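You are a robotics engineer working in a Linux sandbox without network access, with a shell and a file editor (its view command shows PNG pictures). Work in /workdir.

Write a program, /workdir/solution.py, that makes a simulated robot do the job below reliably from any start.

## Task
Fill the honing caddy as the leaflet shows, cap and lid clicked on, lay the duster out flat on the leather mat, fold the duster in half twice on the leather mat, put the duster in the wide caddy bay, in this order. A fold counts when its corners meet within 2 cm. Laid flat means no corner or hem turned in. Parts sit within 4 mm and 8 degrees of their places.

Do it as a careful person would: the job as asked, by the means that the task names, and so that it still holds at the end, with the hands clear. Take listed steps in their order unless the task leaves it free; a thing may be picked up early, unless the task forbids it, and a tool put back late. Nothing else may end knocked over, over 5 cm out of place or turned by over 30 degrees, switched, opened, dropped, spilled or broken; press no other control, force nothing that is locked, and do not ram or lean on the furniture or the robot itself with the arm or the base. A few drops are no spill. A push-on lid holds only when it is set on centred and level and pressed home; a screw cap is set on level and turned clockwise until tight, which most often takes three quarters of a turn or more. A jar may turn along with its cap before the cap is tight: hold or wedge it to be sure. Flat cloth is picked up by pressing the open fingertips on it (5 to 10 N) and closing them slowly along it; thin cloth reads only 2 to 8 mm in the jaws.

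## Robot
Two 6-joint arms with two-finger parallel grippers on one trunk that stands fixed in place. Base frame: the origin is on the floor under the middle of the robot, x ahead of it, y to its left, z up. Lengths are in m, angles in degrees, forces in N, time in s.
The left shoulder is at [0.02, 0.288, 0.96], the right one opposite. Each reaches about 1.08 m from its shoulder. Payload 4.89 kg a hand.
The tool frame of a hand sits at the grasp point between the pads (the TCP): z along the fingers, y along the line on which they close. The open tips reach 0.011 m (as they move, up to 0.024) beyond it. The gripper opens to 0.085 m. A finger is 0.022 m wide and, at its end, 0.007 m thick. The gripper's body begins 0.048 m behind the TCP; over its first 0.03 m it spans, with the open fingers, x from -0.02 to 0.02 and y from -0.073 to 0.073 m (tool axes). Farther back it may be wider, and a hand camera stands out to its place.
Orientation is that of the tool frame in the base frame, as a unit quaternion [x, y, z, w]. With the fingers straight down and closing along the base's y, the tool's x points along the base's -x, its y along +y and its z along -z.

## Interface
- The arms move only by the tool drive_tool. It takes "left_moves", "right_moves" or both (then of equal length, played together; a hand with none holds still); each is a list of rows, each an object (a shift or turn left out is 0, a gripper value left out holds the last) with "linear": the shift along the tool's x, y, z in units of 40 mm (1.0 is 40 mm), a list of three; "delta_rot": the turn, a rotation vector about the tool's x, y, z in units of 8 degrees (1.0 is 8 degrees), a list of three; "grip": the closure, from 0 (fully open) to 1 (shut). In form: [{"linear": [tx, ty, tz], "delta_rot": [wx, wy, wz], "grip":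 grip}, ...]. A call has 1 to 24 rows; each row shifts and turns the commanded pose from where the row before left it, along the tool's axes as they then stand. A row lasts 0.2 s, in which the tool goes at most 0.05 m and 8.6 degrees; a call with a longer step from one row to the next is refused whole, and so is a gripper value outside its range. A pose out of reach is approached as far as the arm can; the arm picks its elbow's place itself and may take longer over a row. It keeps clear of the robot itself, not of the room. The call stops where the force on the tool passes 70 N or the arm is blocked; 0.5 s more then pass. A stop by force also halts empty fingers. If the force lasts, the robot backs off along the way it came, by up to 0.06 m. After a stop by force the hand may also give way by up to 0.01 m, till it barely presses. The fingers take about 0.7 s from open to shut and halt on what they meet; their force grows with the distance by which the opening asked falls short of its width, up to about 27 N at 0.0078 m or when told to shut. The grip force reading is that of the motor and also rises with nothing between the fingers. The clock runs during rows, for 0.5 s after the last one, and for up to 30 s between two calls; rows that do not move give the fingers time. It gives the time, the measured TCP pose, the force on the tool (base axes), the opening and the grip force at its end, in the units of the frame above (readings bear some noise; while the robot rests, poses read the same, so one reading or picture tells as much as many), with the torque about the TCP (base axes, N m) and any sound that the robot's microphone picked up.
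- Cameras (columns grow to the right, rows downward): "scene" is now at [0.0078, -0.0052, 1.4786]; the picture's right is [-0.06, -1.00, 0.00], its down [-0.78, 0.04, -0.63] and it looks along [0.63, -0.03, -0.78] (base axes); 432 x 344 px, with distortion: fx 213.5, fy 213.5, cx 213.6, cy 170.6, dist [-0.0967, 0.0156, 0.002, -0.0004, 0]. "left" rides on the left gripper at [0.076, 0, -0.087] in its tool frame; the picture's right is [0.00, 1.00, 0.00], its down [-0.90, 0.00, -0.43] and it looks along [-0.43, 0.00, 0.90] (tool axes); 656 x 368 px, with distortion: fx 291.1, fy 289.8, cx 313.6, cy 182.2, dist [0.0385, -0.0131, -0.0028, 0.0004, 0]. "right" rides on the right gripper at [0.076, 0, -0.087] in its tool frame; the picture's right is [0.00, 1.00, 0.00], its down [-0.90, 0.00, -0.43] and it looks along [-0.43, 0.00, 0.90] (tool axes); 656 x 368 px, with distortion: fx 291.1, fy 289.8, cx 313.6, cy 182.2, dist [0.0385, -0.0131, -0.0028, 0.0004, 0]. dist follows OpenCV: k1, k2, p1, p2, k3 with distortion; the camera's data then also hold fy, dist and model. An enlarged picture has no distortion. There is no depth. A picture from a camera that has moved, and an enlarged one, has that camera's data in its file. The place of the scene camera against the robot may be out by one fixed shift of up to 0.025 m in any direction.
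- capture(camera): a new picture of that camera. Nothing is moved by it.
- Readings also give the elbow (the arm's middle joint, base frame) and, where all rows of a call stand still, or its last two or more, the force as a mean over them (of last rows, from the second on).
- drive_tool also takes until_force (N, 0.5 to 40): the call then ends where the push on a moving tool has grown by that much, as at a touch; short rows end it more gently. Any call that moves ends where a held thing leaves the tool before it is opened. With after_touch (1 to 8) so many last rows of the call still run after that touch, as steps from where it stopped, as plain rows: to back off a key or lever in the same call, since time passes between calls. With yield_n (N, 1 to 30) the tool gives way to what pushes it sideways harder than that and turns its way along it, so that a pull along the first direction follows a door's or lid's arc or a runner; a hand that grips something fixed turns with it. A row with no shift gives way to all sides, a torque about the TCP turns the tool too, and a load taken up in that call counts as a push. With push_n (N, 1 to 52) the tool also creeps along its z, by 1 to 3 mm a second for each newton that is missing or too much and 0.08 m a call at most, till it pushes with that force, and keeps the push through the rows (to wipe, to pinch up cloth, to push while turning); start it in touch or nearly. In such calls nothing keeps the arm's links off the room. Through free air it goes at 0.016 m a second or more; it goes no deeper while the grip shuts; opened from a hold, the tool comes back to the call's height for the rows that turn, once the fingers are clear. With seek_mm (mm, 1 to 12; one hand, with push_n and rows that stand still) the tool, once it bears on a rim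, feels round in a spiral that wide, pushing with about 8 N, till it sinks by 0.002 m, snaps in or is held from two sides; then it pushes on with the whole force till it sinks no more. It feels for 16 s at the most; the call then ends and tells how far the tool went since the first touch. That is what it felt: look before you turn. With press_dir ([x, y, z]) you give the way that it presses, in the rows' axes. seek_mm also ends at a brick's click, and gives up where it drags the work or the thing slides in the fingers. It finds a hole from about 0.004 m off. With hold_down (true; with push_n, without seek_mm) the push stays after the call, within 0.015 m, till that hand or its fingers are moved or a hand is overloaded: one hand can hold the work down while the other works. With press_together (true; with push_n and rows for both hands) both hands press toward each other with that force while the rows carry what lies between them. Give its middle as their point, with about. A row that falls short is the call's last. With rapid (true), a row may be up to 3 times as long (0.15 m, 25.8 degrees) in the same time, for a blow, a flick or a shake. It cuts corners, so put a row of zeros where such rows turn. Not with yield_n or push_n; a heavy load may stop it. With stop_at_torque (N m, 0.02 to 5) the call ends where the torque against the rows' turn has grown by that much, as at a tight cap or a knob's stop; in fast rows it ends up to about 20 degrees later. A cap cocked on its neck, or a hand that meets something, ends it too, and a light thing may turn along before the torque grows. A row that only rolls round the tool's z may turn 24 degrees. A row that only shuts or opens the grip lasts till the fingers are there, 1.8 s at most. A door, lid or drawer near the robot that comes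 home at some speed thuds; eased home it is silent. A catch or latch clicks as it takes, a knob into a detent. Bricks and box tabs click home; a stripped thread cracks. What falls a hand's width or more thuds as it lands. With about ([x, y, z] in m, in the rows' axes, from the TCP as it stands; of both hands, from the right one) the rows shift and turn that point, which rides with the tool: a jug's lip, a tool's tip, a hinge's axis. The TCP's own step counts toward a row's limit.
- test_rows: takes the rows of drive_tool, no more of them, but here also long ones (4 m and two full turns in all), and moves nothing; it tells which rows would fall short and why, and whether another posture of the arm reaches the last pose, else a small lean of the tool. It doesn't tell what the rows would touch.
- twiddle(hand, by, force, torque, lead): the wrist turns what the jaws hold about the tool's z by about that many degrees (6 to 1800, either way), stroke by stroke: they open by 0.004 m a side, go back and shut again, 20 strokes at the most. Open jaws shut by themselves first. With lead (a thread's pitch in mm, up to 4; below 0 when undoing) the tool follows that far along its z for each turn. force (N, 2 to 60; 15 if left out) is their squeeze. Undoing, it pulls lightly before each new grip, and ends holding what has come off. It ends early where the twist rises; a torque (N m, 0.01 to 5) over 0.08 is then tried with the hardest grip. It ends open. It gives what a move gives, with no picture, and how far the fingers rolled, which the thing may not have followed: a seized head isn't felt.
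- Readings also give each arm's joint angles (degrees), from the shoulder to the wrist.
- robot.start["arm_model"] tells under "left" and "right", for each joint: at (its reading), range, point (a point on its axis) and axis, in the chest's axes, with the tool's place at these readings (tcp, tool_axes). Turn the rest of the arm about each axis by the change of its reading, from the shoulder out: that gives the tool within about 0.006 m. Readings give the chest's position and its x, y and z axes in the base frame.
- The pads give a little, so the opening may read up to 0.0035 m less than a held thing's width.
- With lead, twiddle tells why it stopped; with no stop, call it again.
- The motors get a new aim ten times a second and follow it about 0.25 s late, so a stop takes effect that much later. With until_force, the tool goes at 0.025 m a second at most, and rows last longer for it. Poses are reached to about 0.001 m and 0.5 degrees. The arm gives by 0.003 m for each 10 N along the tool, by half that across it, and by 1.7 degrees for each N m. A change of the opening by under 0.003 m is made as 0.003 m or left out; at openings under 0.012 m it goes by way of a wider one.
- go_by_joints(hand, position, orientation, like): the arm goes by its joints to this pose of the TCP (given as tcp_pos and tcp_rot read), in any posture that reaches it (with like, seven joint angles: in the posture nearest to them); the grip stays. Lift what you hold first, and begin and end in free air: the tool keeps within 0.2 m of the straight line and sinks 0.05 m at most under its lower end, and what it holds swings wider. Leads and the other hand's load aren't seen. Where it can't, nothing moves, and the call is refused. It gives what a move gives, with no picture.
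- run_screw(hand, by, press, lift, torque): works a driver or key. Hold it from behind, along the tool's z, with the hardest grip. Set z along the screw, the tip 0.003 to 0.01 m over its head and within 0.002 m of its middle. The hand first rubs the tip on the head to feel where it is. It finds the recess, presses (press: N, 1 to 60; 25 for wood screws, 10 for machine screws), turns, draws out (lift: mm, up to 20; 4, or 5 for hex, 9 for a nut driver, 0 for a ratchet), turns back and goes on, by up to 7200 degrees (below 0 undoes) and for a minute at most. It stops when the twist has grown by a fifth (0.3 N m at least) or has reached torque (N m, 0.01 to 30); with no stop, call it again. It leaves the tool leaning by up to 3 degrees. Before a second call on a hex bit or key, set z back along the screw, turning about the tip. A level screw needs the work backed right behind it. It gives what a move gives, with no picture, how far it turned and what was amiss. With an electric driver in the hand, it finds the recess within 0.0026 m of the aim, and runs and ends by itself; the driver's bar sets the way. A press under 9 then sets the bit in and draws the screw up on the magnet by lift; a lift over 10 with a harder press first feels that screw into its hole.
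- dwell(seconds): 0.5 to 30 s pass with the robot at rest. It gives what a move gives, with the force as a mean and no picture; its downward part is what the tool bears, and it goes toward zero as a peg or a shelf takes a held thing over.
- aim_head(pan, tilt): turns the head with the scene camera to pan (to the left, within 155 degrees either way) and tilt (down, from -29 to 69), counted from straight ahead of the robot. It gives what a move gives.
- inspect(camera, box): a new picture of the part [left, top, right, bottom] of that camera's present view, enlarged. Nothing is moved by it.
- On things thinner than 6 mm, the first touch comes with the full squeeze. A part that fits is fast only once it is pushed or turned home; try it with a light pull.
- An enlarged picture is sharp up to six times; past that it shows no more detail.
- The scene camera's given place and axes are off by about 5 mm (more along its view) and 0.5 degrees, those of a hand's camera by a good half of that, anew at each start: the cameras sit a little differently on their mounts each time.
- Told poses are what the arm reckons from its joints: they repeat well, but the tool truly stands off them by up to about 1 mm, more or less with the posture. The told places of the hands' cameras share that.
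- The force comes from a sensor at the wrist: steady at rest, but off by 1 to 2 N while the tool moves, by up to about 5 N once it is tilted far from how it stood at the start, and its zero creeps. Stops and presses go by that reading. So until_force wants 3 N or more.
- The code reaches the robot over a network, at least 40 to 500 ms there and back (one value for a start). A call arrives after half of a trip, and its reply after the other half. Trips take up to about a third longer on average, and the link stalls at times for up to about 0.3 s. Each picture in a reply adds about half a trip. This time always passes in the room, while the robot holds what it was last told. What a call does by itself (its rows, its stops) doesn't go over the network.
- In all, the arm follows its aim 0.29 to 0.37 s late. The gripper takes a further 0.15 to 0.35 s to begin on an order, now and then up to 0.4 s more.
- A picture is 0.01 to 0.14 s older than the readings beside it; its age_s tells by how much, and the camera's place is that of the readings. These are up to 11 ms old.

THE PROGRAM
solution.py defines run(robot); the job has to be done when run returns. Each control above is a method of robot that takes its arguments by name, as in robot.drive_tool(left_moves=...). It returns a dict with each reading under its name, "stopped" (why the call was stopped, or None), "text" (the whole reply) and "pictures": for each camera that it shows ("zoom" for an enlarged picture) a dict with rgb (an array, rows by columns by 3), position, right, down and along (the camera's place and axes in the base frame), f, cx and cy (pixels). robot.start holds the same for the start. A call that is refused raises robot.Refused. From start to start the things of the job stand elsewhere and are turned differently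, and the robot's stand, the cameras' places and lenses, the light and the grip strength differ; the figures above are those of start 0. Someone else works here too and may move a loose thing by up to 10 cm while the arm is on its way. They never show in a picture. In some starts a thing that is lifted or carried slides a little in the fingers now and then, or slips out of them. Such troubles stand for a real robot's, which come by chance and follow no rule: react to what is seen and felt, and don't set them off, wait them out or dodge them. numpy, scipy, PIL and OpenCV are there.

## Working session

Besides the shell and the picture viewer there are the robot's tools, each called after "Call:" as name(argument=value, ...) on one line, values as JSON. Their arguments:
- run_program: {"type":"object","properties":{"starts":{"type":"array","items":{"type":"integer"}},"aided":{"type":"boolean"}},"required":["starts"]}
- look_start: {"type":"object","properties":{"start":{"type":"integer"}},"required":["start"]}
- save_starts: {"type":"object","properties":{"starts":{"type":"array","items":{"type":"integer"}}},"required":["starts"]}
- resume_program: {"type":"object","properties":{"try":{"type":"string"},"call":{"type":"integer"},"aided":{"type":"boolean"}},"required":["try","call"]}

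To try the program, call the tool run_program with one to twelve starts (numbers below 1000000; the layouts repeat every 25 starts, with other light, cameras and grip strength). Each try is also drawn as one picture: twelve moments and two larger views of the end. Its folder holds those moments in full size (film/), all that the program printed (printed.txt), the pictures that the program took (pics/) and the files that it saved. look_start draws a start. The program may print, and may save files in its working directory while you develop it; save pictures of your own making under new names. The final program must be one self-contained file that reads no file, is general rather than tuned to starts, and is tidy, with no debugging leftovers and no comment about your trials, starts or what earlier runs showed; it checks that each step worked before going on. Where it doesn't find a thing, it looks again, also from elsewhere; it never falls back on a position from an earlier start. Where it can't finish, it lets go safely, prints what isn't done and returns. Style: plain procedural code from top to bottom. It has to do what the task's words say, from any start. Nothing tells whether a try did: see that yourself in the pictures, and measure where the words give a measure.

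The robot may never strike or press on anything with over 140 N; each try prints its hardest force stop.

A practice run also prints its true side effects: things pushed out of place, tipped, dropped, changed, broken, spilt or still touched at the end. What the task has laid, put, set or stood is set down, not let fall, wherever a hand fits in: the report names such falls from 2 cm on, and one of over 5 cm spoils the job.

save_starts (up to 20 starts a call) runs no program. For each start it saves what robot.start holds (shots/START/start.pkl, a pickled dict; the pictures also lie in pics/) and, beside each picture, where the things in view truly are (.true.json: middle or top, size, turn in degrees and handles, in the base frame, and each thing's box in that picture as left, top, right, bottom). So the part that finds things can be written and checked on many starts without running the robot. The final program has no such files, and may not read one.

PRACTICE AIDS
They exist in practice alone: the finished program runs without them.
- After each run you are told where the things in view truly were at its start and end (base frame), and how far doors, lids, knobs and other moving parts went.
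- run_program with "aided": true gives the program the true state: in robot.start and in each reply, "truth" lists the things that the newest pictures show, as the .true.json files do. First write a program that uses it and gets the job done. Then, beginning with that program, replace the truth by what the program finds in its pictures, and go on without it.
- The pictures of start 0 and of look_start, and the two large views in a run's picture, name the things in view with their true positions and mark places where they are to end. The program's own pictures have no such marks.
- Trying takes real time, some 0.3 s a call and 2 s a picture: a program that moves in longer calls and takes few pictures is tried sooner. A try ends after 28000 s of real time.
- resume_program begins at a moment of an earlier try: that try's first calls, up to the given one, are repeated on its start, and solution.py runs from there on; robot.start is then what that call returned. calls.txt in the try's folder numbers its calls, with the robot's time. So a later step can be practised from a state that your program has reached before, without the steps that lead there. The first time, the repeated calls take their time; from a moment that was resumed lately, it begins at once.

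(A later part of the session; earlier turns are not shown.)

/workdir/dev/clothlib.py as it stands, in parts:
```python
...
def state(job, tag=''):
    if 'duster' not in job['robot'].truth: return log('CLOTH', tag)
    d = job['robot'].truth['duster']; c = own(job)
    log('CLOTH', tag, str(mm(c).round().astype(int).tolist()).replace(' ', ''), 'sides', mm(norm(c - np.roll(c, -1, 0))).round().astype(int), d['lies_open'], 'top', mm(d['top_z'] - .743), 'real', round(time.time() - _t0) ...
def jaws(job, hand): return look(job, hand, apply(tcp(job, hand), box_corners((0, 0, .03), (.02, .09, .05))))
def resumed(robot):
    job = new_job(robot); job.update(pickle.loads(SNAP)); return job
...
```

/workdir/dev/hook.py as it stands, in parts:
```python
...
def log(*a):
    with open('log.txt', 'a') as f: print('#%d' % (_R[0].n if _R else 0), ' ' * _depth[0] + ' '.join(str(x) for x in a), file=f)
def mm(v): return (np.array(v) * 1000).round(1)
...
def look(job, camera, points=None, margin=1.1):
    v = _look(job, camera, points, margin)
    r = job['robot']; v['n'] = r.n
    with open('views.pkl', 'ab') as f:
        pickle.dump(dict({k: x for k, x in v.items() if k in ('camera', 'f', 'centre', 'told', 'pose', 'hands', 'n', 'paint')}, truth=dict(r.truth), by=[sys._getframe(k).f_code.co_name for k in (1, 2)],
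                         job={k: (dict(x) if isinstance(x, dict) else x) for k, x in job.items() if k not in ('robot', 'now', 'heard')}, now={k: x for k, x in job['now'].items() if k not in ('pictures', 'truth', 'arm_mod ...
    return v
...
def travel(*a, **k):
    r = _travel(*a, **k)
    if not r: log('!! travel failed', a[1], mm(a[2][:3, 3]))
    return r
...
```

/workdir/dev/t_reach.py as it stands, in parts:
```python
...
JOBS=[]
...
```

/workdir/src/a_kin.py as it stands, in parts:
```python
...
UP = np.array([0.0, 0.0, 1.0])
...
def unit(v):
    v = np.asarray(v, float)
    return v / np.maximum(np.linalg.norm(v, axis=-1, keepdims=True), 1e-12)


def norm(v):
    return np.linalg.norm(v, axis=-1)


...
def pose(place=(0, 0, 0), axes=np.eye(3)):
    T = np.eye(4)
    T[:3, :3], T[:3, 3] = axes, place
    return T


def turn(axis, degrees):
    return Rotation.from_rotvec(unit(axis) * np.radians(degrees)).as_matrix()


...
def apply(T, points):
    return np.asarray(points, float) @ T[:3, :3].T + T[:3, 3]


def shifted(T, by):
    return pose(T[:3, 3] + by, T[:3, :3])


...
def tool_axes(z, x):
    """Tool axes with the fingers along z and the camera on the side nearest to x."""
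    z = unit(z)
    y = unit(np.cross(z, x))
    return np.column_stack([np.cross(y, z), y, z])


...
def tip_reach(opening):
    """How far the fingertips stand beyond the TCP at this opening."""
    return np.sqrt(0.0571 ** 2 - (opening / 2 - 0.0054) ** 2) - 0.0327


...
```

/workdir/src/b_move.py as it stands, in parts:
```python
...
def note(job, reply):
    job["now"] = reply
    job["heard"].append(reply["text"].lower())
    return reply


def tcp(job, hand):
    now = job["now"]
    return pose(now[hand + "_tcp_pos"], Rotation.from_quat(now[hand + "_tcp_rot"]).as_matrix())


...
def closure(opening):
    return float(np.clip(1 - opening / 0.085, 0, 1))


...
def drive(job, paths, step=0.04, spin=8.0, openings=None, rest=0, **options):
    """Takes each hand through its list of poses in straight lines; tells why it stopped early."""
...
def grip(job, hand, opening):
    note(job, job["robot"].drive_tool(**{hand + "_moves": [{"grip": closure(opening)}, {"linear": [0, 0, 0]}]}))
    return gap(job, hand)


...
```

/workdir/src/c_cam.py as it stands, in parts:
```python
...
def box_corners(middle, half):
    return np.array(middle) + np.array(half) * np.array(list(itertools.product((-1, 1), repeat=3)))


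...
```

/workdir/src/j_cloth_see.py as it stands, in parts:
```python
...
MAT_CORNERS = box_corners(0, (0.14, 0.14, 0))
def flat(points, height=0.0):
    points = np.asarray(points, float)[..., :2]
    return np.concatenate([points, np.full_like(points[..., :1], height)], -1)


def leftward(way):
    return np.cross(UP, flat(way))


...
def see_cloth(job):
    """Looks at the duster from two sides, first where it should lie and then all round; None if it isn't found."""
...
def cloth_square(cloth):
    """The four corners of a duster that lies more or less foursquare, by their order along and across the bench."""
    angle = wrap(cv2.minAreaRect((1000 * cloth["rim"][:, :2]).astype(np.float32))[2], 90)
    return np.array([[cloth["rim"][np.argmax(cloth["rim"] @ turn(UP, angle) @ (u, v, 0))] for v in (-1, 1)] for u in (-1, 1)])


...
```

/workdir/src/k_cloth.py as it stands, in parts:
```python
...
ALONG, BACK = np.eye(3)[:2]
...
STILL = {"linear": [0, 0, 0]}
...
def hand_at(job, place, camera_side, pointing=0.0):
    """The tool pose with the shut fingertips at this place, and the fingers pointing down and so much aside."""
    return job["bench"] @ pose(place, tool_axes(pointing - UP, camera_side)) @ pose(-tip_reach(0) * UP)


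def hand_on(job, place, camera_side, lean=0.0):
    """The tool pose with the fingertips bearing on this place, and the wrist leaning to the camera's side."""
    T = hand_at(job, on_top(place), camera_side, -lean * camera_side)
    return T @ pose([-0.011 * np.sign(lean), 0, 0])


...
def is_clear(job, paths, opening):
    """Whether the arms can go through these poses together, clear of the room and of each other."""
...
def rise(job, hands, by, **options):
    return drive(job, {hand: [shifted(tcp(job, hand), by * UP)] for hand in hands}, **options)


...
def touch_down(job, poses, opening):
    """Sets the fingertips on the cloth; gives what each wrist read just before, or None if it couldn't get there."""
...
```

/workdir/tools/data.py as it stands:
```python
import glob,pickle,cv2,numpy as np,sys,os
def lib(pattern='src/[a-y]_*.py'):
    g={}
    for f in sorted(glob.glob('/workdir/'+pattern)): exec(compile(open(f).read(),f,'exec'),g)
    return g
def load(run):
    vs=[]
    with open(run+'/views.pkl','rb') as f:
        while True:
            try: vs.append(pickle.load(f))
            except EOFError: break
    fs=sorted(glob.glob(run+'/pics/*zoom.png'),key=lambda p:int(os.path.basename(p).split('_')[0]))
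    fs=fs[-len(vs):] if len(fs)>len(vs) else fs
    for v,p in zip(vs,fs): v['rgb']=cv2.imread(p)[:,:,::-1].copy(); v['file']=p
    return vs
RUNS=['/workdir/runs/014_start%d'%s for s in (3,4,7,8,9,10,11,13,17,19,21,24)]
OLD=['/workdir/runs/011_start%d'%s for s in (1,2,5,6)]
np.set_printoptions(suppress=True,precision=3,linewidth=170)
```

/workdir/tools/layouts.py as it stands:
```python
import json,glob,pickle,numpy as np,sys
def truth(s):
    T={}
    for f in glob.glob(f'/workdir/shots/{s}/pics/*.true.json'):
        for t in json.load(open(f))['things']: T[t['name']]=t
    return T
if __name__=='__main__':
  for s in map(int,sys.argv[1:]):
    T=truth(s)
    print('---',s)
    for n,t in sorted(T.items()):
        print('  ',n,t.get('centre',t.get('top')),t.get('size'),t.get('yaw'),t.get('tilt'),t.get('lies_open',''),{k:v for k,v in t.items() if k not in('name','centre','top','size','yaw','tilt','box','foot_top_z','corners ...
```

```bash
cd /workdir; cat dev/hook.py dev/clothlib.py dev/x1.py dev/cloth2.py dev/t_r3.py tools/pic.py tools/snap.py tools/build.sh; cut -c1-300 dev/snap.py; python -c "import mujoco" 2>&1 | tail -1
```

```text
# ---- development hooks
import pickle, time, sys, traceback
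np.set_printoptions(suppress=True, precision=1, linewidth=200)
_t0 = time.time(); _depth = [0]; _R = []
def log(*a):
    with open('log.txt', 'a') as f: print('#%d' % (_R[0].n if _R else 0), ' ' * _depth[0] + ' '.join(str(x) for x in a), file=f)
def mm(v): return (np.array(v) * 1000).round(1)
class Spy:
    def __init__(self, robot):
        self.r = robot; self.start = robot.start; self.Refused = robot.Refused; self.truth = {}; self.n = 0; self.see(robot.start); _R[:] = [self]
        if len(self.start.get('pictures') or {}) < 3:
            self.start = dict(robot.dwell(seconds=0.5)); self.start['pictures'] = {c: robot.capture(camera=c)['pictures'][c] for c in ('scene', 'left', 'right')}
    def see(self, reply):
        for t in reply.get('truth') or []: self.truth[t['name']] = t
    def __getattr__(self, name):
        def call(**k):
            self.n += 1
            r = getattr(self.r, name)(**k); self.see(r)
            extra = [l for l in r['text'].split('\n') if l and not l.startswith(('time', 'left_', 'right_', 'chest', 'head', 'left joints', 'right joints', 'taken')) and 'times; it has' not in l]
            extra = ' | '.join(extra).replace("the force on the tool changed by as much as was asked; the commanded pose now lies on the row's line, as far along as the tool got", 'touch').replace('; the commanded pose is now the measured one', '')[:250]
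            if name != 'inspect':
                hs = [h for h in ('left', 'right') if h + '_moves' in k]
                log('.', r.get('time'), {a: b for a, b in k.items() if 'moves' not in a and b}, *['%s%d %s F%s g%.1f' % (h[0], len(k[h + '_moves']), mm(r[h + '_tcp_pos']), np.array(r[h + '_contact_force']), 1000 * r[h + '_finger_gap']) for h in hs], ('!! ' + extra) if extra else '')
            return r
        return call
_look = look
def look(job, camera, points=None, margin=1.1):
    v = _look(job, camera, points, margin)
    r = job['robot']; v['n'] = r.n
    with open('views.pkl', 'ab') as f:
        pickle.dump(dict({k: x for k, x in v.items() if k in ('camera', 'f', 'centre', 'told', 'pose', 'hands', 'n', 'paint')}, truth=dict(r.truth), by=[sys._getframe(k).f_code.co_name for k in (1, 2)],
                         job={k: (dict(x) if isinstance(x, dict) else x) for k, x in job.items() if k not in ('robot', 'now', 'heard')}, now={k: x for k, x in job['now'].items() if k not in ('pictures', 'truth', 'arm_model')}), f)
    return v
def traced(name, show=None):
    if name not in globals(): return
    f = globals()[name]
    def g(*a, **k):
        if show is None: log('>', name, *[x for x in a if isinstance(x, str)])
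        _depth[0] += 1; t = time.process_time()
        try: r = f(*a, **k)
        finally: _depth[0] -= 1
        try: log('<', name, show(r, *a, **k) if show else (r if isinstance(r, (bool, np.bool_, str, type(None))) else 'ok'), '(%.0fs cpu)' % (time.process_time() - t) if time.process_time() - t > 2 else '')
        except Exception as e: log('< show failed', name, repr(e))
        return r
    globals()[name] = g
def _tl(T): j = solve_arm('right', T, 0); return '%d/b%d/r%d' % (np.degrees(np.arccos(-T[2, 2].clip(-1, 1))) + .5, j[2], j[5])
def _d(A, B): return '%s %s' % (mm(B[:3, 3] - A[:3, 3]), A[:3, :3] @ turn_between(A, B))
for _n in ('seat_part', 'take', 'insert', 'press_on', 'set_down', 'swing_caddy', 'fetch_early', 'survey', 'find_bench', 'get_to_know', 'find_caddy', 'put_aside', 'check_seat', 'check_caddy', 'lay_out', 'fold', 'stow', 'spread'): traced(_n)
traced('plan_step', lambda r, *a: r[0] and '%s cost %.1f %s -> %s' % (r[1], r[0]['cost'], _tl(r[0]['from'] @ r[0]['grasp']), _tl(r[0]['to'] @ r[0]['grasp'])))
_NAMES = {'brush': 'brass wire brush', 'bottle': 'honing oil bottle', 'pot': 'polishing paste pot', 'cap': 'nozzle cap', 'lid': 'paste pot lid', 'caddy': 'honing caddy', 'mat': 'leather mat'}
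def _off(job, name, T):
    t = job['robot'].truth.get(_NAMES.get(name, name))
    return 'TRUE off %s tilt %s' % (mm(t['centre'] - apply(T, SHAPES[name]['middle'])), t['tilt']) if t else ''
traced('held_as_seen', lambda r, job, view, name, held: _d(held, r) + _off(job, name, tcp(job, 'right') @ held))
_has = held_as_seen
def held_as_seen(job, view, name, held):
    with open('held.pkl', 'ab') as f: pickle.dump((view['n'], name, held), f)
    return _has(job, view, name, held)
traced('caddy_by_dots', lambda r, job, view, c, *a: '%d dots %s' % (r[1], _d(c @ pose(DOTS.mean(0)), r[0] @ pose(DOTS.mean(0)))))
traced('calibrate', lambda r, *a: '%s z %.1f' % (_d(np.eye(4), r[0]), r[1][2, 3] * 1000))
traced('find_parts', lambda r, job, *a: 'missing %s' % [n for n in SEATS if n not in job['things']])
_fit = fit
def fit(job, views, name, T, *a, **k):
    r = _fit(job, views, name, T, *a, **k); by = sys._getframe(1).f_code.co_name
    if by not in ('search', 'find_parts'): log('fit', by, name, _d(T, r[0]), 'match %.2f seen %.2f' % r[1:])
    return r
_travel = travel
def travel(*a, **k):
    r = _travel(*a, **k)
    if not r: log('!! travel failed', a[1], mm(a[2][:3, 3]))
    return r
_run = run
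def run(robot):
    robot = Spy(robot)
    try: (globals().get('experiment') or _run)(robot)
    except Exception: print(traceback.format_exc()[-700:]); log(traceback.format_exc())
    print('calls', robot.n, 'real', round(time.time() - _t0), 'cpu', round(time.process_time()))

U, V = np.eye(3)[:2]
def own(job): return apply(inverse(job['bench']), job['robot'].truth['duster']['own_corners'])
def state(job, tag=''):
    if 'duster' not in job['robot'].truth: return log('CLOTH', tag)
    d = job['robot'].truth['duster']; c = own(job)
    log('CLOTH', tag, str(mm(c).round().astype(int).tolist()).replace(' ', ''), 'sides', mm(norm(c - np.roll(c, -1, 0))).round().astype(int), d['lies_open'], 'top', mm(d['top_z'] - .743), 'real', round(time.time() - _t0))
def jaws(job, hand): return look(job, hand, apply(tcp(job, hand), box_corners((0, 0, .03), (.02, .09, .05))))
def resumed(robot):
    job = new_job(robot); job.update(pickle.loads(SNAP)); return job
def after(name, then):
    f = globals()[name]
    def g(*a, **k):
        r = f(*a, **k); then(r, *a); return r
    globals()[name] = g
def before(name, first):
    f = globals()[name]
    def g(*a, **k):
        first(*a); return f(*a, **k)
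    globals()[name] = g
after('see_cloth', lambda r, job, *a: state(job, 'area %.2f %s' % (share_shown(r), mm(sides_of(cloth_square(r))).ravel().round().astype(int)) if r else 'NOT SEEN'))
after('pinch', lambda r, job, poses, *a: log('PINCH', mm(r), *['%s %.1f' % (h[0], 1000 * gap(job, h)) for h in poses]))
after('pinch', lambda r, job, poses, *a: (jaws(job, 'right'), state(job, 'pinched')))
after('plan_lay', lambda r, job, *a: log('PLAN', r and ('%+d' % r['toward'], r['drop'], {h: mm(fingertips(job, p[0])).round().tolist() for h, p in r['paths'].items()})))
before('trail', lambda job, *a: fingertips(job, tcp(job, 'right'))[2] > .05 and (look(job, 'scene', apply(job['bench'], box_corners((0, 0, .12), (.12, .15, .12)))), state(job, 'hang')))
before('smooth_out', lambda job, *a: (jaws(job, 'right'), jaws(job, 'left'), state(job, 'down')))
before('unpinch', lambda job, *a: (jaws(job, 'right'), state(job, 'down')))
for _n in ('lay', 'stretch', 'fold_once', 'fold_again', 'draw_top'): traced(_n)
def experiment(robot):
    job = resumed(robot); job['cloth near'] = MAT_CORNERS
    def tell(tag): jaws(job, 'right'); state(job, tag)
    cloth = see_cloth(job)
    square, rim = cloth_square(cloth), cloth["rim"]
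    ahead = unit((square[:, 1] - square[:, 0]).sum(0)); across = -leftward(ahead); W = job['bench'][:3, :3] @ across
    O, H = [m + np.mean((rim[abs(norm(rim - m) - .039) < 0.004] - m) @ across) * across for m in square.mean(1)]
    assert touch_down(job, {'right': hand_on(job, H - .035 * across, across, .3)}, .072)
    drive(job, {'right': [shifted(tcp(job, 'right'), -.011 * W)]}, step=.003, push_n=6, rest=1); rise(job, ['right'], .05, rest=1); tell('exposed')
    assert pinch(job, {'right': hand_on(job, H - .005 * across, across, .3), 'left': hand_on(job, O + .006 * across, -across, .3)})
    for _ in range(4):
        drive(job, {'right': [shifted(tcp(job, 'right'), .004 * W)]}, step=.002, rest=2); log('PINCH pull', force(job, 'right') @ W, mm(norm(fingertips(job, tcp(job, 'right')) - fingertips(job, tcp(job, 'left')))))
        if abs(force(job, 'right') @ W) > 30: break
    tell('pulled')
    spacing = norm(fingertips(job, tcp(job, 'right')) - fingertips(job, tcp(job, 'left'))) - .002 - abs(force(job, 'right') @ W) * .0002
    rise(job, HANDS, 0.07, step=0.015)
    trail(job, abreast(job, FOLD_STOPS[:1] - 0.03 * ALONG, spacing, ALONG, 0.03), 0.015); tell('up')
    trail(job, abreast(job, FOLD_STOPS[1:] - 0.03 * ALONG, spacing, ALONG, 0.03), 0.015); unpinch(job, HANDS); see_cloth(job)
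def xy(job, tag):
    c = own(job)[:, :2]; log('CLOTH XY', tag, mm([norm(c[a] - c[b]) for a, b in ((0, 1), (1, 2), (2, 3), (3, 0), (0, 2), (1, 3))]).round().astype(int))
def side_look(job, points):
    for s in ((-.9, 0, -1),): go_and_look(job, 'right', apply(job['bench'], points), .25, job['bench'][:3, :3] @ s)
def experiment(robot):
    job = new_job(robot); get_to_know(job)
    cloth = lay_out(job)
    if not cloth or share_shown(cloth) < .92: return
    c = own(job); tops = sorted(np.argsort(c[:, 0])[2:], key=lambda k: c[k, 1]); lows = sorted(np.argsort(c[:, 0])[:2], key=lambda k: c[k, 1]); log('CLOTH layers', tops[0], *lows, tops[1])
    if not fold_once(job, cloth_square(cloth)): return
    cloth = see_cloth(job); xy(job, 'fold1')
    for t, l, s in zip(tops, lows, (1, -1)):
        c = own(job)
        if .008 < c[l, 0] - c[t, 0] < .05: draw_top(job, c[t] + (-.02, .025 * s, 0), (c[l] - c[t]) * (1, 0, 0)); cloth = see_cloth(job); xy(job, 'drawn')
    if not fold_again(job, cloth): return
    cloth = see_cloth(job); xy(job, 'fold2'); side_look(job, cloth['rim']); c = own(job); by = (c[tops[0]] + c[lows[0]]) / 2 - c[tops[1]]
    if .01 < norm(by[:2]) < .04: draw_top(job, c[tops[1]] - (.02, .02, 0), by); cloth = see_cloth(job); xy(job, 'drawn')
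    stow(job, cloth)
    for s in (-.2, .2): go_and_look(job, 'right', apply(job['things']['caddy'], box_corners(BAY, (.1, .1, .01))), .3, job['bench'][:3, :3] @ (s, .15, -1))
    state(job, 'end'); xy(job, 'stowed')
exec(open('/workdir/dev/t_reach.py').read().split("if __name__")[0])
print('f1',[sum(is_clear(j,abreast(j,[s],.21),.03) for j in JOBS) for s in FOLD_STOPS])
print('f2',[sum(is_clear(j,abreast(j,[s],.09,ALONG,.03),.03) for j in JOBS) for s in FOLD_STOPS-.03*ALONG])
for toward in (1,-1):
  for drop in (.15,.22):
    stops = [(0, drop + 0.04, 0.9)] + [(-0.135 * toward, drop + height, 0.75 - 0.25 * toward) for height in (0.02, -0.01)]
    stops += [(far * toward + (drop - 0.15) * (toward - 1) / 2, height, lean * (0.44 * toward + 0.06)) for far, height, lean in ((-0.025, 0.045, 0.6), (0.016, 0.038, 1), (0, 0.013, 1), (0.003, 0.013, -0.24))]
    for sp in (.12,.16,.21): print(toward,drop,sp,[sum(is_clear(j,abreast(j,[s],sp),.0) for j in JOBS) for s in stops])
import sys; sys.path.insert(0,'/workdir/tools')
from data import *
# pic.py cols height run sel... ; sel = call number or name of the calling function
os.system("rm -f /workdir/pics/m1.png"); ims=[]; c,H=int(sys.argv[1]),int(sys.argv[2]); W=H*16//9+2
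for a in sys.argv[3:]:
    if a[0]=='0' and '_' in a or 'start' in a: vs=load('/workdir/runs/'+a); run=a; continue
    for v in vs:
        if str(v['n']) in a.split(',') or set(a.split(','))&set(v['by']) or a=='all':
            im=v['rgb'][:,:,::-1]; im=cv2.resize(im,(int(im.shape[1]*H/im.shape[0]),H),interpolation=cv2.INTER_AREA); im=np.pad(im,((0,0),(0,W-im.shape[1]),(0,0)))
            cv2.putText(im,'%s #%d'%(run[4:],v['n']),(3,13),0,.45,(255,255,255),1); ims.append(im)
while len(ims)%c: ims.append(0*ims[0])
cv2.imwrite('/workdir/pics/m1.png',np.vstack([np.hstack(ims[k:k+c]) for k in range(0,len(ims),c)]))
import sys; sys.path.insert(0,'/workdir/tools')
from data import *
# snap.py RUN CALL -> dev/snap.py
v=[v for v in load('/workdir/runs/'+sys.argv[1]) if v['n']<=int(sys.argv[2])][-1]
open('/workdir/dev/snap.py','w').write('\nSNAP = %r\n'%pickle.dumps(v['job'])); print(v['n'],list(v['job']))
#!/bin/bash
# build.sh [dev files...] ; no args = clean
cd /workdir; cat src/*.py "$@" > solution.py; python -c "
import ast;exec(compile(open('solution.py').read(),'s','exec'),{})"; python -m pyflakes solution.py 2>/dev/null | grep -v redefinition | head

SNAP = b'\x80\x04\x95i\x15\x00\x00\x00\x00\x00\x00}\x94(\x8c\x06things\x94}\x94(\x8c\x03mat\x94\x8c\x16numpy._core.multiarray\x94\x8c\x0c_reconstruct\x94\x93\x94\x8c\x05numpy\x94\x8c\x07ndarray\x94\x93\x94K\x00\x85\x94C\x01b\x94\x87\x94R\x94(K\x01K\x04K\x04\x86\x94h\x07\x8c\x05dtype\x94\x93\x94\x8c\
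```

```bash
cd /workdir; cat src/a_kin.py; cat src/e_things.py
```

```text
import functools
import itertools

import cv2
import numpy as np
from scipy import ndimage, optimize, spatial
from scipy.spatial.transform import Rotation

UP = np.array([0.0, 0.0, 1.0])
MIRROR = np.diag([1.0, -1.0, 1.0, 1.0])


# ---------------------------------------------------------------- geometry

def unit(v):
    v = np.asarray(v, float)
    return v / np.maximum(np.linalg.norm(v, axis=-1, keepdims=True), 1e-12)


def norm(v):
    return np.linalg.norm(v, axis=-1)


def wrap(degrees, period=360.0):
    return (degrees + period / 2) % period - period / 2


def heading(degrees):
    return np.array([np.cos(np.radians(degrees)), np.sin(np.radians(degrees)), 0.0])


def bearing(v):
    return float(np.degrees(np.arctan2(v[1], v[0])))


def pose(place=(0, 0, 0), axes=np.eye(3)):
    T = np.eye(4)
    T[:3, :3], T[:3, 3] = axes, place
    return T


def turn(axis, degrees):
    return Rotation.from_rotvec(unit(axis) * np.radians(degrees)).as_matrix()


def inverse(T):
    return pose(-T[:3, :3].T @ T[:3, 3], T[:3, :3].T)


def apply(T, points):
    return np.asarray(points, float) @ T[:3, :3].T + T[:3, 3]


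def shifted(T, by):
    return pose(T[:3, 3] + by, T[:3, :3])


def turn_between(A, B):
    """The rotation vector, in degrees and in A's axes, that takes pose A to pose B."""
    return np.degrees(Rotation.from_matrix(A[:3, :3].T @ B[:3, :3]).as_rotvec())


def blend(A, B, share):
    spin = Rotation.from_rotvec(np.radians(turn_between(A, B)) * share).as_matrix()
    return pose(A[:3, 3] + share * (B[:3, 3] - A[:3, 3]), A[:3, :3] @ spin)


def tool_axes(z, x):
    """Tool axes with the fingers along z and the camera on the side nearest to x."""
    z = unit(z)
    y = unit(np.cross(z, x))
    return np.column_stack([np.cross(y, z), y, z])


# ---------------------------------------------------------------- the arms

ARM_BASE = np.array([0.06, -0.42, 0.96])
UPPER_ARM, FOREARM, WRIST_SIDE, WRIST_LINK, HAND_LENGTH = 0.425, 0.392, 0.134, 0.1, 0.242
JOINT_LOW = np.array([-170, -95, 5, -66, 15, -172])
JOINT_HIGH = np.array([170, 112, 160, 270, 165, 172])


def solve_arm(hand, T, spare=3.0):
    """The six joint angles for a tool pose, or None where it is out of reach."""
    if hand == "left":
        T = MIRROR @ T @ MIRROR
    z = T[:3, 2]
    wrist = T[:3, 3] - HAND_LENGTH * z - ARM_BASE
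    span = np.hypot(wrist[0], wrist[1])
    if span < WRIST_SIDE + 0.05:
        return None
    pan = np.arctan2(wrist[1], wrist[0]) - np.arcsin(WRIST_SIDE / span)
    out, side = np.array([np.cos(pan), np.sin(pan), 0]), np.array([-np.sin(pan), np.cos(pan), 0])
    pitch = np.arctan2(-z @ out, -z[2])
    link = np.cos(pitch) * out - np.sin(pitch) * UP
    knuckle = wrist - WRIST_LINK * link
    a, b = knuckle @ out, knuckle[2]
    cosine = (a * a + b * b - UPPER_ARM ** 2 - FOREARM ** 2) / (2 * UPPER_ARM * FOREARM)
    if abs(cosine) > 1:
        return None
    bend = np.arccos(cosine)
    lift = np.arctan2(a, b) - np.arctan2(FOREARM * np.sin(bend), UPPER_ARM + FOREARM * cosine)
    roll = np.arctan2(link @ T[:3, 1], -link @ T[:3, 0])
    joints = np.degrees([pan, lift, bend, lift + bend - pitch, np.arccos(np.clip(z @ side, -1, 1)), roll])
    if np.any(joints < JOINT_LOW + spare) or np.any(joints > JOINT_HIGH - spare):
        return None
    return joints


def place_arm(hand, joints):
    """The tool pose for six joint angles, and balls (x, y, z, radius) that fill the arm's links."""
    pan, lift, bend, nod, swing, roll = np.radians(joints)
    out, side = np.array([np.cos(pan), np.sin(pan), 0]), np.array([-np.sin(pan), np.cos(pan), 0])
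    pitch = lift + bend - nod
    link, below = np.cos(pitch) * out - np.sin(pitch) * UP, -np.sin(pitch) * out - np.cos(pitch) * UP
    elbow = UPPER_ARM * (np.sin(lift) * out + np.cos(lift) * UP)
    cuff = elbow + FOREARM * (np.sin(lift + bend) * out + np.cos(lift + bend) * UP)
    knuckle = cuff + WRIST_SIDE * side
    wrist = knuckle + WRIST_LINK * link
    z = np.cos(swing) * side + np.sin(swing) * below
    across = np.sin(swing) * side - np.cos(swing) * below
    x, y = np.sin(roll) * across - np.cos(roll) * link, np.cos(roll) * across + np.sin(roll) * link
    T = pose(ARM_BASE + wrist + HAND_LENGTH * z, np.column_stack([x, y, z]))
    links = [(elbow + 0.16 * side, elbow, 0.07, 3), (elbow, cuff, 0.05, 8), (cuff - 0.025 * side, knuckle, 0.05, 6),
             (knuckle - 0.025 * link, wrist, 0.05, 5), (wrist - 0.025 * z, wrist + 0.07 * z, 0.048, 4)]
    balls = np.vstack([np.column_stack([ARM_BASE + a + np.arange(n)[:, None] / (n - 1) * (b - a), np.full(n, radius)])
                       for a, b, radius, n in links])
    if hand == "left":
        return MIRROR @ T @ MIRROR, balls * [1, -1, 1, 1]
    return T, balls


def tip_reach(opening):
    """How far the fingertips stand beyond the TCP at this opening."""
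    return np.sqrt(0.0571 ** 2 - (opening / 2 - 0.0054) ** 2) - 0.0327


@functools.lru_cache(maxsize=None)
def gripper_balls(opening):
    """Balls (x, y, z, radius) that outline the gripper and its camera, in the tool frame."""
    half, tip = 500 * opening, 1000 * tip_reach(opening)
    finger = [(x, half + y, tip - z, 0) for x in (-11, -4, 4, 11) for y in (0.5, 7) for z in (0.5, 9, 18, 27, 36)]
    finger += [(x, half + 12.5, tip - z, 0) for x in (-7, 0, 7) for z in (8, 17, 26, 35)]
    joint, heel, crank = (half + 7, tip - 43), (half + 25, tip - 50), (55 + half / 5, -64 - half / 2)
    for a, b, width, n in ((joint, heel, 9, 3), (joint, (13, -77), 13, 6), (heel, crank, 8, 6)):
        finger += [(x, y, z, 6.5) for y, z in np.linspace(a, b, n) for x in (-width, 0, width)]
    body = [(0, y, z, 16) for y, z in ((-12, -63), (12, -63), (-26, -80), (0, -80), (26, -80), (-44, -78), (44, -78))]
    body += [(0, 0, -122, 40), (0, 0, -148, 40), (81, 0, -99, 21), (54, 0, -113, 9)]
    return np.vstack([finger, np.array(finger) * [1, -1, 1, 1], body]) / 1000


def moved_balls(T, balls):
    return np.column_stack([apply(T, balls[:, :3]), balls[:, 3]])


def block(T, low, high, is_round=False):
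    """A solid: the box between two corners in frame T, or the upright cylinder that fits into it."""
    low, high = np.array(low, float), np.array(high, float)
    return inverse(T @ pose((low + high) / 2)), (high - low) / 2, is_round


def stack_solids(solids):
    return tuple(np.array(column) for column in zip(*solids))


def distances(solids, points):
    """How far each point is from the nearest solid; below zero inside."""
    frames, halves, is_round = solids
    q = np.abs(points @ frames[:, :3, :3].transpose(0, 2, 1) + frames[:, None, :3, 3])
    q[is_round, :, 0] = np.hypot(q[is_round, :, 0], q[is_round, :, 1])
    q[is_round, :, 1] = 0
    q -= halves[:, None]
    return (norm(np.maximum(q, 0)) + np.minimum(q.max(-1), 0)).min(0)


def distance_to(solids, balls):
    return float((distances(solids, balls[:, :3]) - balls[:, 3]).min())


def distance_between(balls, others):
    return float((spatial.distance.cdist(balls[:, :3], others[:, :3]) - balls[:, 3:] - others[:, 3]).min())


# ---------------------------------------------------------------- the things (sizes in mm)

def bar(x, y, low, high):
    return np.array(list(itertools.product((-x, x), (-y, y), (low, high)))) / 1000


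def bevelled(x, y, high, edge=0.9):
    return np.vstack([bar(x - a, y - b, c, high - c) for a, b, c in edge * (1 - np.eye(3))])


def lathe(*rings):
    return np.array([radius * heading(angle) + z * UP for radius, z in rings for angle in range(0, 360, 8)]) / 1000


def shape(kind, pieces, solids):
    """Pieces are convex, coloured and meant for seeing; solids (half x, half y, low, high, round) for keeping clear."""
    solids = [(x / 1000, y / 1000, low / 1000, high / 1000, is_round) for x, y, low, high, is_round in solids]
    hull = np.vstack([1000 * (lathe((x, low), (x, high)) if is_round else bar(x, y, low, high))
                      for x, y, low, high, is_round in solids])
    return {"kind": kind, "pieces": pieces, "solids": solids, "hull": hull, "round": solids[0][4],
            "height": hull[:, 2].max(), "middle": hull[:, 2].max() / 2 * UP, "span": norm(np.ptp(hull, axis=0))}


GRADES = {"coarse": "grey", "medium": "orange", "fine": "white"}
SHAPES = {
    "mat": shape("mat", [(bar(153, 153, 0, 3), "leather")], [(153, 153, 0, 3, False)]),
    "caddy": shape("caddy", [(bar(175, 105, 0, 30), "wood")], [(175, 105, 0, 30, False)]),
    **{grade + " bench stone": shape("bench stone", [(bevelled(50, 7, 42), colour)], [(50, 7, 0, 42, False)])
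       for grade, colour in GRADES.items()},
    **{grade + " slip stone": shape("slip stone", [(bevelled(6.5, 6.5, 75), colour)], [(6.5, 6.5, 0, 75, False)])
       for grade, colour in GRADES.items()},
    "brush": shape("brush", [(bevelled(6.5, 6.5, 75), "green"), (lathe((6.3, 88), (7, 108)), "yellow")],
                   [(6.5, 6.5, 0, 108, False)]),
    "bottle": shape("bottle", [(lathe((22, 0), (22, 60), (7.7, 76)), "yellow white"),
                               (lathe((5.2, 80), (5.2, 91), (2.2, 100)), "white")],
                    [(22, 22, 0, 62, True), (15, 15, 62, 70, True), (8, 8, 70, 80, True), (5, 5, 80, 100, True)]),
    "pot": shape("pot", [(lathe((21, 0), (22, 1), (22, 39), (19.3, 47.5)), "steel label paste"),
                         (lathe((18, 47.5)), "paste"), (lathe((22.2, 22.5), (22.2, 38.5)), "label")],
                 [(22, 22, 0, 39, True), (20.4, 20.4, 39, 47.5, True)]),
    "cap": shape("cap", [(lathe((9, 0), (9, 21), (7, 28)), "red")], [(9, 9, 0, 28, True)]),
    "lid": shape("lid", [(lathe((23.5, 0), (23.5, 11), (22, 13)), "blue")], [(23.5, 23.5, 0, 13, True)]),
}

# Where each part belongs, in the leaflet's order: what takes it, and the place of its foot there.
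SEATS = {
    "coarse bench stone": ("caddy", (97.4, -24.1, 8)),
    "medium bench stone": ("caddy", (97.4, -55.1, 8)),
    "fine bench stone": ("caddy", (97.4, -86.1, 8)),
    "fine slip stone": ("caddy", (116.5, 16.9, 8)),
    "medium slip stone": ("caddy", (79.5, 16.9, 8)),
    "coarse slip stone": ("caddy", (42.5, 16.9, 8)),
    "brush": ("caddy", (153.5, 16.9, 8)),
    "pot": ("caddy", (130.3, 70.8, 8)),
    "bottle": ("caddy", (56.8, 70.8, 8)),
    "lid": ("pot", (0, 0, 40.5)),
    "cap": ("bottle", (0, 0, 79.5)),
}
DOTS = np.array([(42.5, 34, 30), (79.5, 34, 30), (116.5, 34, 30),
                 (161.4, -24.1, 30), (161.4, -55.1, 30), (161.4, -86.1, 30)]) / 1000
BENCH_HEIGHT = 0.74

# The workplace, from the middle of the mat: along the bench, toward the wall, up (m).
BENCH_TOP = ((-0.213, -0.363, -0.1), (1.3, 0.26, 0))
FREE_TOP = ((-0.22, -0.37, 0), (0.88, 0.25, 0))
FURNITURE = [BENCH_TOP, ((-1, 0.27, -1), (2, 0.5, 1.5)), ((-1, 0.22, 0.45), (2, 0.5, 0.58)),
             ((0.17, 0.01, -0.1), (0.62, 0.26, 0.015)),
             ((0.17, 0.04, 0), (1.3, 0.26, 0.07)), ((0.17, 0.075, 0), (1.3, 0.26, 0.14)),
             ((0.17, 0.11, 0), (1.3, 0.26, 0.21)), ((0.17, 0.145, 0), (1.3, 0.26, 0.28)),
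             ((0.755, -0.245, 0), (0.815, -0.085, 0.022)), ((0.88, -0.3, 0), (1.3, 0.26, 0.35))]


def solids_of(name, T):
    return [block(T, (-x, -y, low), (x, y, high), is_round) for x, y, low, high, is_round in SHAPES[name]["solids"]]


def things_as_solids(job, ignore=()):
    return [solid for name, T in job["things"].items() if name not in ignore for solid in solids_of(name, T)]


def obstacles(job, ignore=()):
    room = [block(job["bench"], low, high) for low, high in FURNITURE]
    return stack_solids(room + things_as_solids(job, ignore) + ([] if "duster" in ignore else job["heap"]))


def within(T, box, points, spare=0.0):
    q = apply(inverse(T), points)[..., :2]
    return np.all((q > np.array(box[0][:2]) - spare) & (q < np.array(box[1][:2]) + spare), axis=-1)


def resting(name, axes, spot):
    """The pose of a thing with these axes that lies on the spot with its middle above it."""
    middle, low = axes @ SHAPES[name]["middle"], (SHAPES[name]["hull"] @ axes[2]).min()
    return pose(np.array(spot) - [middle[0], middle[1], low], axes)


def ways_to_lie(name):
    """The ways a thing can lie on a level top, the usual one first."""
    upright, over, side, end = np.eye(3), turn([1, 0, 0], 180), turn([1, 0, 0], 90), turn([0, 1, 0], 90)
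    return {"bench stone": [upright, side, end], "slip stone": [side, upright], "brush": [side, upright],
            "bottle": [upright, side], "pot": [upright, side], "cap": [upright, side],
            }.get(SHAPES[name]["kind"], [upright])
```

```bash
cd /workdir; cat dev/t_reach.py; cat > dev/t_r4.py <<'EOF'
exec(open('/workdir/dev/t_reach.py').read().split("if __name__")[0])
print(len(JOBS))
for hand in ('right','left'):
 for cam in (1,-1):
  for side in (0,.3):
    print(hand,'cam',cam,'side lean',side)
    for v in (-.11,-.04,.03,.07,.11,.15):
        print('  v',v,[sum(is_clear(j,{hand:[hand_at(j,(.02,v,.02),cam*ALONG,l*BACK+side*ALONG)]},.0) for j in JOBS) for l in (-1.2,-.9,-.6,-.3,0,.3,.6,.9,1.2)])
EOF
python dev/t_r4.py
```

```text
import sys; sys.path.insert(0,'/workdir/tools')
from layouts import truth
from data import *
globals().update(lib())
JOBS=[]
for s in range(25):
    T=truth(s); B=pose(np.array(T['leather mat']['top'])-.003*UP,turn(UP,-45)); c=T['honing caddy']
    job={'bench':B,'things':{'mat':B,'caddy':pose(np.array(c['centre'])-.015*UP,turn(UP,c['yaw']))},'heap':[]}
    for n in SEATS: job['things'][n]=seat_of(job,n)
    JOBS.append(job)
if __name__=='__main__':
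  for name,stops in (('neat',[(0,.21,.7),(-0.17, 0.18, 0.5), (-0.16, 0.15, 0.5), (-0.03, 0.045, 1.0), (0.033, 0.025, 1.3), (0.028, 0.011, 1.3)]),('rough',[(0,.26,.7),(0.13, 0.24, 1.0), (0.12, 0.19, 1.0), (-0.01, 0.07, 0.7), (-0.1, 0.02, 0.5)]),('fold',[(0,.003,0),(0.02, 0.115, 0.2), (0.09, 0.115, 0.5), (0.04, 0.075, 0.7), (-0.04, 0.012, 1.2)])):
    for sp in (.15,.18,.21,.23): print(name,sp,[sum(is_clear(j,abreast(j,[s],sp),.03) for j in JOBS) for s in stops])
25
right cam 1 side lean 0
  v -0.11 [13, 13, 18, 25, 25, 25, 25, 25, 25]
  v -0.04 [0, 1, 13, 18, 25, 25, 25, 25, 25]
  v 0.03 [0, 0, 1, 13, 25, 25, 25, 25, 25]
  v 0.07 [0, 0, 0, 1, 18, 25, 25, 25, 25]
  v 0.11 [0, 0, 0, 0, 13, 25, 25, 25, 25]
  v 0.15 [0, 0, 0, 0, 1, 17, 25, 25, 25]
right cam 1 side lean 0.3
  v -0.11 [13, 17, 25, 25, 25, 25, 25, 25, 25]
  v -0.04 [0, 1, 13, 25, 25, 25, 25, 25, 25]
  v 0.03 [0, 0, 1, 13, 25, 25, 25, 25, 25]
  v 0.07 [0, 0, 0, 1, 18, 25, 25, 25, 25]
  v 0.11 [0, 0, 0, 1, 13, 25, 25, 25, 25]
  v 0.15 [0, 0, 0, 0, 1, 18, 25, 25, 25]
right cam -1 side lean 0
  v -0.11 [13, 13, 18, 25, 25, 25, 25, 25, 25]
  v -0.04 [0, 1, 13, 18, 25, 25, 25, 25, 25]
  v 0.03 [0, 0, 1, 13, 25, 25, 25, 25, 25]
  v 0.07 [0, 0, 0, 1, 18, 25, 25, 25, 25]
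  v 0.11 [0, 0, 0, 0, 13, 25, 25, 25, 25]
  v 0.15 [0, 0, 0, 0, 1, 17, 25, 25, 25]
right cam -1 side lean 0.3
  v -0.11 [13, 17, 25, 25, 25, 25, 25, 25, 25]
  v -0.04 [0, 1, 13, 25, 25, 25, 25, 25, 25]
  v 0.03 [0, 0, 1, 13, 25, 25, 25, 25, 25]
  v 0.07 [0, 0, 0, 1, 18, 25, 25, 25, 25]
  v 0.11 [0, 0, 0, 1, 13, 25, 25, 25, 25]
  v 0.15 [0, 0, 0, 0, 1, 18, 25, 25, 25]
left cam 1 side lean 0
  v -0.11 [25, 25, 25, 25, 24, 12, 7, 7, 7]
  v -0.04 [0, 11, 25, 25, 25, 24, 24, 12, 12]
  v 0.03 [0, 0, 0, 25, 25, 25, 25, 25, 24]
  v 0.07 [0, 0, 0, 11, 25, 25, 25, 25, 25]
  v 0.11 [0, 0, 0, 0, 25, 25, 25, 25, 25]
  v 0.15 [0, 0, 0, 0, 11, 25, 25, 25, 25]
left cam 1 side lean 0.3
  v -0.11 [25, 25, 25, 25, 25, 24, 24, 24, 24]
  v -0.04 [7, 24, 25, 25, 25, 25, 25, 25, 25]
  v 0.03 [0, 0, 11, 25, 25, 25, 25, 25, 25]
  v 0.07 [0, 0, 0, 24, 25, 25, 25, 25, 25]
  v 0.11 [0, 0, 0, 0, 25, 25, 25, 25, 25]
  v 0.15 [0, 0, 0, 0, 22, 25, 25, 25, 25]
left cam -1 side lean 0
  v -0.11 [25, 25, 25, 25, 25, 25, 25, 25, 25]
  v -0.04 [0, 11, 25, 25, 25, 25, 25, 25, 25]
  v 0.03 [0, 0, 0, 25, 25, 25, 25, 25, 25]
  v 0.07 [0, 0, 0, 11, 25, 25, 25, 25, 25]
  v 0.11 [0, 0, 0, 0, 25, 25, 25, 25, 25]
  v 0.15 [0, 0, 0, 0, 11, 25, 25, 25, 25]
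left cam -1 side lean 0.3
  v -0.11 [25, 25, 25, 25, 25, 25, 25, 25, 25]
  v -0.04 [7, 24, 25, 25, 25, 25, 25, 25, 25]
  v 0.03 [0, 0, 11, 25, 25, 25, 25, 25, 25]
  v 0.07 [0, 0, 0, 24, 25, 25, 25, 25, 25]
  v 0.11 [0, 0, 0, 0, 25, 25, 25, 25, 25]
  v 0.15 [0, 0, 0, 0, 22, 25, 25, 25, 25]
```

```bash
cd /workdir
cat > dev/x1.py <<'EOF'
def scoop_at(job, place, way, lean, opening):
    """pose with the lower finger's pad tip at place, fingers pointing down and along way"""
    T = job["bench"] @ pose(place, tool_axes(lean * way - UP, -leftward(way)))
    side = np.sign(T[:3, 1] @ job["bench"][:3, :3] @ way)
    return T @ pose([0, side * opening / 2, -tip_reach(opening)])
def lshow(job, tag, box=((0.02, -.02, .04), (.08, .13, .05))):
    look(job, 'left', apply(job['bench'], box_corners(*box))); jaws(job, 'right'); state(job, tag)
def experiment(robot):
    job = resumed(robot); job['cloth near'] = MAT_CORNERS
    cloth = see_cloth(job)
    square, rim = cloth_square(cloth), cloth["rim"]
    ahead = unit(square[0, 1] - square[0, 0]); inward = -leftward(ahead)
    corner = square[0, 0]
    corner = corner + np.mean((rim[(abs(norm(rim - corner) - .02) < .008) & ((rim - corner) @ (ahead - inward) > 0)] - corner) @ inward) * inward \
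                    + np.mean((rim[(abs(norm(rim - corner) - .04) < .02) & ((rim - corner) @ (ahead - inward) < 0)] - corner) @ ahead) * ahead
    log('CLOTH corner', mm(corner), mm(square))
    assert touch_down(job, {"right": hand_on(job, corner + .008 * inward + .018 * ahead, -ahead)}, 0.06)
    T = job['bench'] @ pose((-.17, .03, .13), tool_axes((1, -.1, -.35), (0, 0, 1)))
    log('CLOTH left', travel(job, 'left', T, .085, ignore=['duster']))
    step = (0.1 * job["bench"][:3, :3] @ inward @ tcp(job, "right")[:3, :3]).tolist()
    rows = [{"linear": step, "grip": closure(width)} for width in np.minimum(np.linspace(0.068, 0.02, 7), 0.06)]
    note(job, job["robot"].drive_tool(right_moves=[STILL] * 2 + rows + [STILL], push_n=6))
    rise(job, ["right"], 0.004)
    grip(job, "right", 0.0); lshow(job, 'rolled')
    at = corner + .024 * inward + .018 * ahead
    drive(job, {'right': [scoop_at(job, flat(at, .011), inward, 1.2, .004)]}, step=.01, rest=1); lshow(job, 'leant')
    drive(job, {'right': [scoop_at(job, flat(at, .011), inward, 1.2, .024)]}, step=.004, openings={'right': .024}, rest=2)
    path = [scoop_at(job, flat(at + k / 4 * .004 * ahead, .011), turn(UP, 22.5 * k) @ inward, 1.2, .024) for k in range(1, 5)]
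    drive(job, {'right': path}, step=.01, rest=1); lshow(job, 'swivelled')
    at = corner + .064 * inward + .022 * ahead
    drive(job, {'right': [scoop_at(job, flat(at, .011), ahead, 1.2, .024)]}, step=.008, rest=1); lshow(job, 'slid')
    drive(job, {'right': [scoop_at(job, flat(at, .011), ahead, 1.2, .004)]}, step=.005, openings={'right': 0}, rest=3); lshow(job, 'shut')
    fold = at + .099 * ahead
    def over(angle, lean, r=.088):
        p = fold + r * (np.sin(np.radians(angle)) * UP - np.cos(np.radians(angle)) * ahead) + .003 * UP
        return scoop_at(job, p - .006 * unit(lean * ahead - UP), ahead, lean, .004)
    drive(job, {'right': [over(20, .8), over(45, .4, .084), over(70, .3, .082), over(90, .3, .082)]}, step=.012, rest=1); lshow(job, 'top')
    drive(job, {'right': [over(110, .3, .082), over(135, .3, .083), over(160, .3, .085), over(176, .3, .088)]}, step=.012, rest=1); lshow(job, 'down')
    T = tcp(job, 'right'); W = job['bench'][:3, :3] @ ahead
    drive(job, {'right': [shifted(T, .022 * W + .004 * UP)]}, step=.006, openings={'right': .045}, rest=1); lshow(job, 'open')
    drive(job, {'right': [shifted(T, .06 * W + .008 * UP), shifted(T, .06 * W + .04 * UP)]}, step=.008, rest=1); lshow(job, 'off')
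    see_cloth(job)
EOF
tools/build.sh dev/hook.py dev/clothlib.py dev/snap.py dev/x1.py
```

```text
(no output)
```

Call:
resume_program(try="043_start6", call=150, aided=true)

```text
start 6: the program ran to its end; ended at 387 s after 47 calls; force stops 0; side effects: none; picture: runs/046_start6/film.png
truly, at the start (base frame, m): honing caddy middle [0.94, -0.265, 0.755], turned -42.0 degrees; coarse bench stone middle [0.849, -0.389, 0.761], turned -62.0 degrees; coarse slip stone middle [0.885, -0.526, 0.746], turned 0.0 degrees; medium bench stone middle [0.744, -0.276, 0.761], turned -53.0 degrees; medium slip stone middle [0.777, -0.383, 0.746], turned 0.0 degrees; fine bench stone middle [0.935, -0.498, 0.761], turned -47.0 degrees; fine slip stone middle [0.701, -0.308, 0.746], turned 0.0 degrees; brass wire brush middle [0.988, -0.559, 0.746], turned -131.0 degrees; honing oil bottle middle [1.109, -0.476, 0.79], turned -30.0 degrees; polishing paste pot middle [1.034, -0.594, 0.764], turned 10.0 degrees; nozzle cap middle [0.637, -0.275, 0.754], turned 168.0 degrees; paste pot lid middle [0.649, -0.204, 0.746], turned -51.0 degrees; duster middle [0.521, -0.1, 0.753], its own corners [[0.63, -0.142, 0.75], [0.582, -0.17, 0.741], [0.42, -0.059, 0.741], [0.558, 0.022, 0.741]], 46% lying open; leather mat top [0.757, 0.057, 0.743], turned -45.0 degrees; wide caddy bay top [0.885, -0.216, 0.748], turned -42.0 degrees
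truly, at the end (base frame, m): honing caddy middle [0.94, -0.265, 0.755], turned -42.0 degrees; medium bench stone middle [0.744, -0.276, 0.761], turned -53.0 degrees; honing oil bottle middle [1.109, -0.476, 0.79], turned -30.0 degrees; paste pot lid middle [0.649, -0.204, 0.746], turned -51.0 degrees; duster middle [0.811, 0.085, 0.75], its own corners [[0.895, 0.043, 0.744], [0.866, 0.032, 0.745], [0.88, 0.109, 0.747], [0.88, 0.11, 0.748]], 29% lying open; leather mat top [0.757, 0.057, 0.743], turned -45.0 degrees; wide caddy bay top [0.885, -0.216, 0.748], turned -42.0 degrees
calls 43 real 190 cpu 2
```

```bash
cd /workdir; cut -c1-190 runs/046_start6/log.txt | grep -v rapid; python tools/pic.py 4 250 046_start6 lshow,see_cloth
```

```text
#4 CLOTH area 0.54 [118 119 247 246] [[56,-123,7],[57,-118,6],[54,123,7],[56,123,8]] sides [  5 242   2 245] 0.51 top 10.0 real 11
#4 CLOTH corner [ -64. -122.    3.] [[[ -62.3 -120.7    3. ]
  [ -62.2  125.9    3. ]]

 [[  55.3 -121.6    3. ]
  [  57.1  124.4    3. ]]]
#6 . 331.6 {} r5 [644.7  20.4 777.6] F[-0.2 -0.7 -0.1] g60.0 
#7 . 333.7 {'until_force': 5} r5 [644.8  19.9 763.7] F[-0.5 -0.7  1.6] g60.0 !! stopped in row 5 (right hand): touch
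#8 CLOTH left True
#9 . 340.1 {'push_n': 6} r10 [662.8   1.9 767.9] F[-2.6  3.3  6.8] g21.7 
#10 . 341.3 {} r1 [663.    0.  768.9] F[-1.7  0.7  2.4] g19.9 
#11 . 343.3 {} r2 [664.   -0.7 769.4] F[-1.1 -0.4  3.1] g10.8 
#13 CLOTH rolled [[58,-123,6],[59,-119,5],[54,123,7],[56,123,8]] sides [  5 243   2 246] 0.48 top 19.0 real 47
#14 . 346.9 {} r8 [643.6  21.5 768. ] F[ 0.4 -0.3 -0.6] g2.5 
#16 CLOTH leant [[45,-126,5],[58,-119,9],[53,123,7],[55,119,8]] sides [ 15 242   4 246] 0.49 top 27.0 real 63
#17 . 349.9 {} r5 [647.7  16.8 775.5] F[ 0.5  0.2 -0.5] g23.6 
#18 . 353.5 {} r13 [651.1   4.1 776.4] F[-0.3 -1.1  0.1] g23.6 
#20 CLOTH swivelled [[46,-126,5],[58,-118,9],[53,123,7],[55,120,8]] sides [ 15 241   3 246] 0.49 top 36.0 real 86
#21 . 356.8 {} r6 [679.3 -24.5 775.6] F[-1.6 -0.7  0.7] g23.6 
#23 CLOTH slid [[82,-109,6],[89,-100,7],[51,125,7],[50,124,8]] sides [ 12 228   1 235] 0.46 top 38.0 real 100
#24 . 359.8 {} r5 [674.5 -28.8 768.9] F[ 0.5 -1.3  0.7] g2.5 
#26 CLOTH shut [[82,-106,20],[92,-99,10],[48,126,7],[48,124,8]] sides [ 16 229   2 233] 0.45 top 24.0 real 112
#27 . 365.0 {} r16 [751.8  47.9 858.1] F[-0.3 -1.5  0.1] g2.5 
#29 CLOTH top [[74,-62,76],[80,-50,65],[48,126,7],[47,125,8]] sides [ 18 188   1 200] 0.32 top 105.0 real 133
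#30 . 369.8 {} r14 [813.9 110.6 781.4] F[-0.5 -0.8  0.4] g2.5 
#32 CLOTH down [[96,68,33],[89,60,7],[48,126,7],[47,126,8]] sides [28 78  1 80] 0.27 top 35.0 real 158
#33 . 372.9 {} r5 [829.3 126.2 785.3] F[-0.3 -1.2 -0.1] g45.2 
#35 CLOTH open [[105,90,4],[91,61,5],[48,126,7],[47,126,8]] sides [32 78  1 69] 0.3 top 28.0 real 169
#36 . 377.1 {} r11 [856.2 153.1 821.2] F[-0.4 -0.5 -0.1] g45.2 
#38 CLOTH off [[105,90,4],[92,61,5],[48,126,7],[47,126,8]] sides [31 78  1 69] 0.29 top 29.0 real 180
#43 CLOTH area 0.30 [128 175  88  92] [[105,90,4],[92,61,5],[48,126,7],[47,126,8]] sides [31 78  1 69] 0.29 top 29.0 real 190
```

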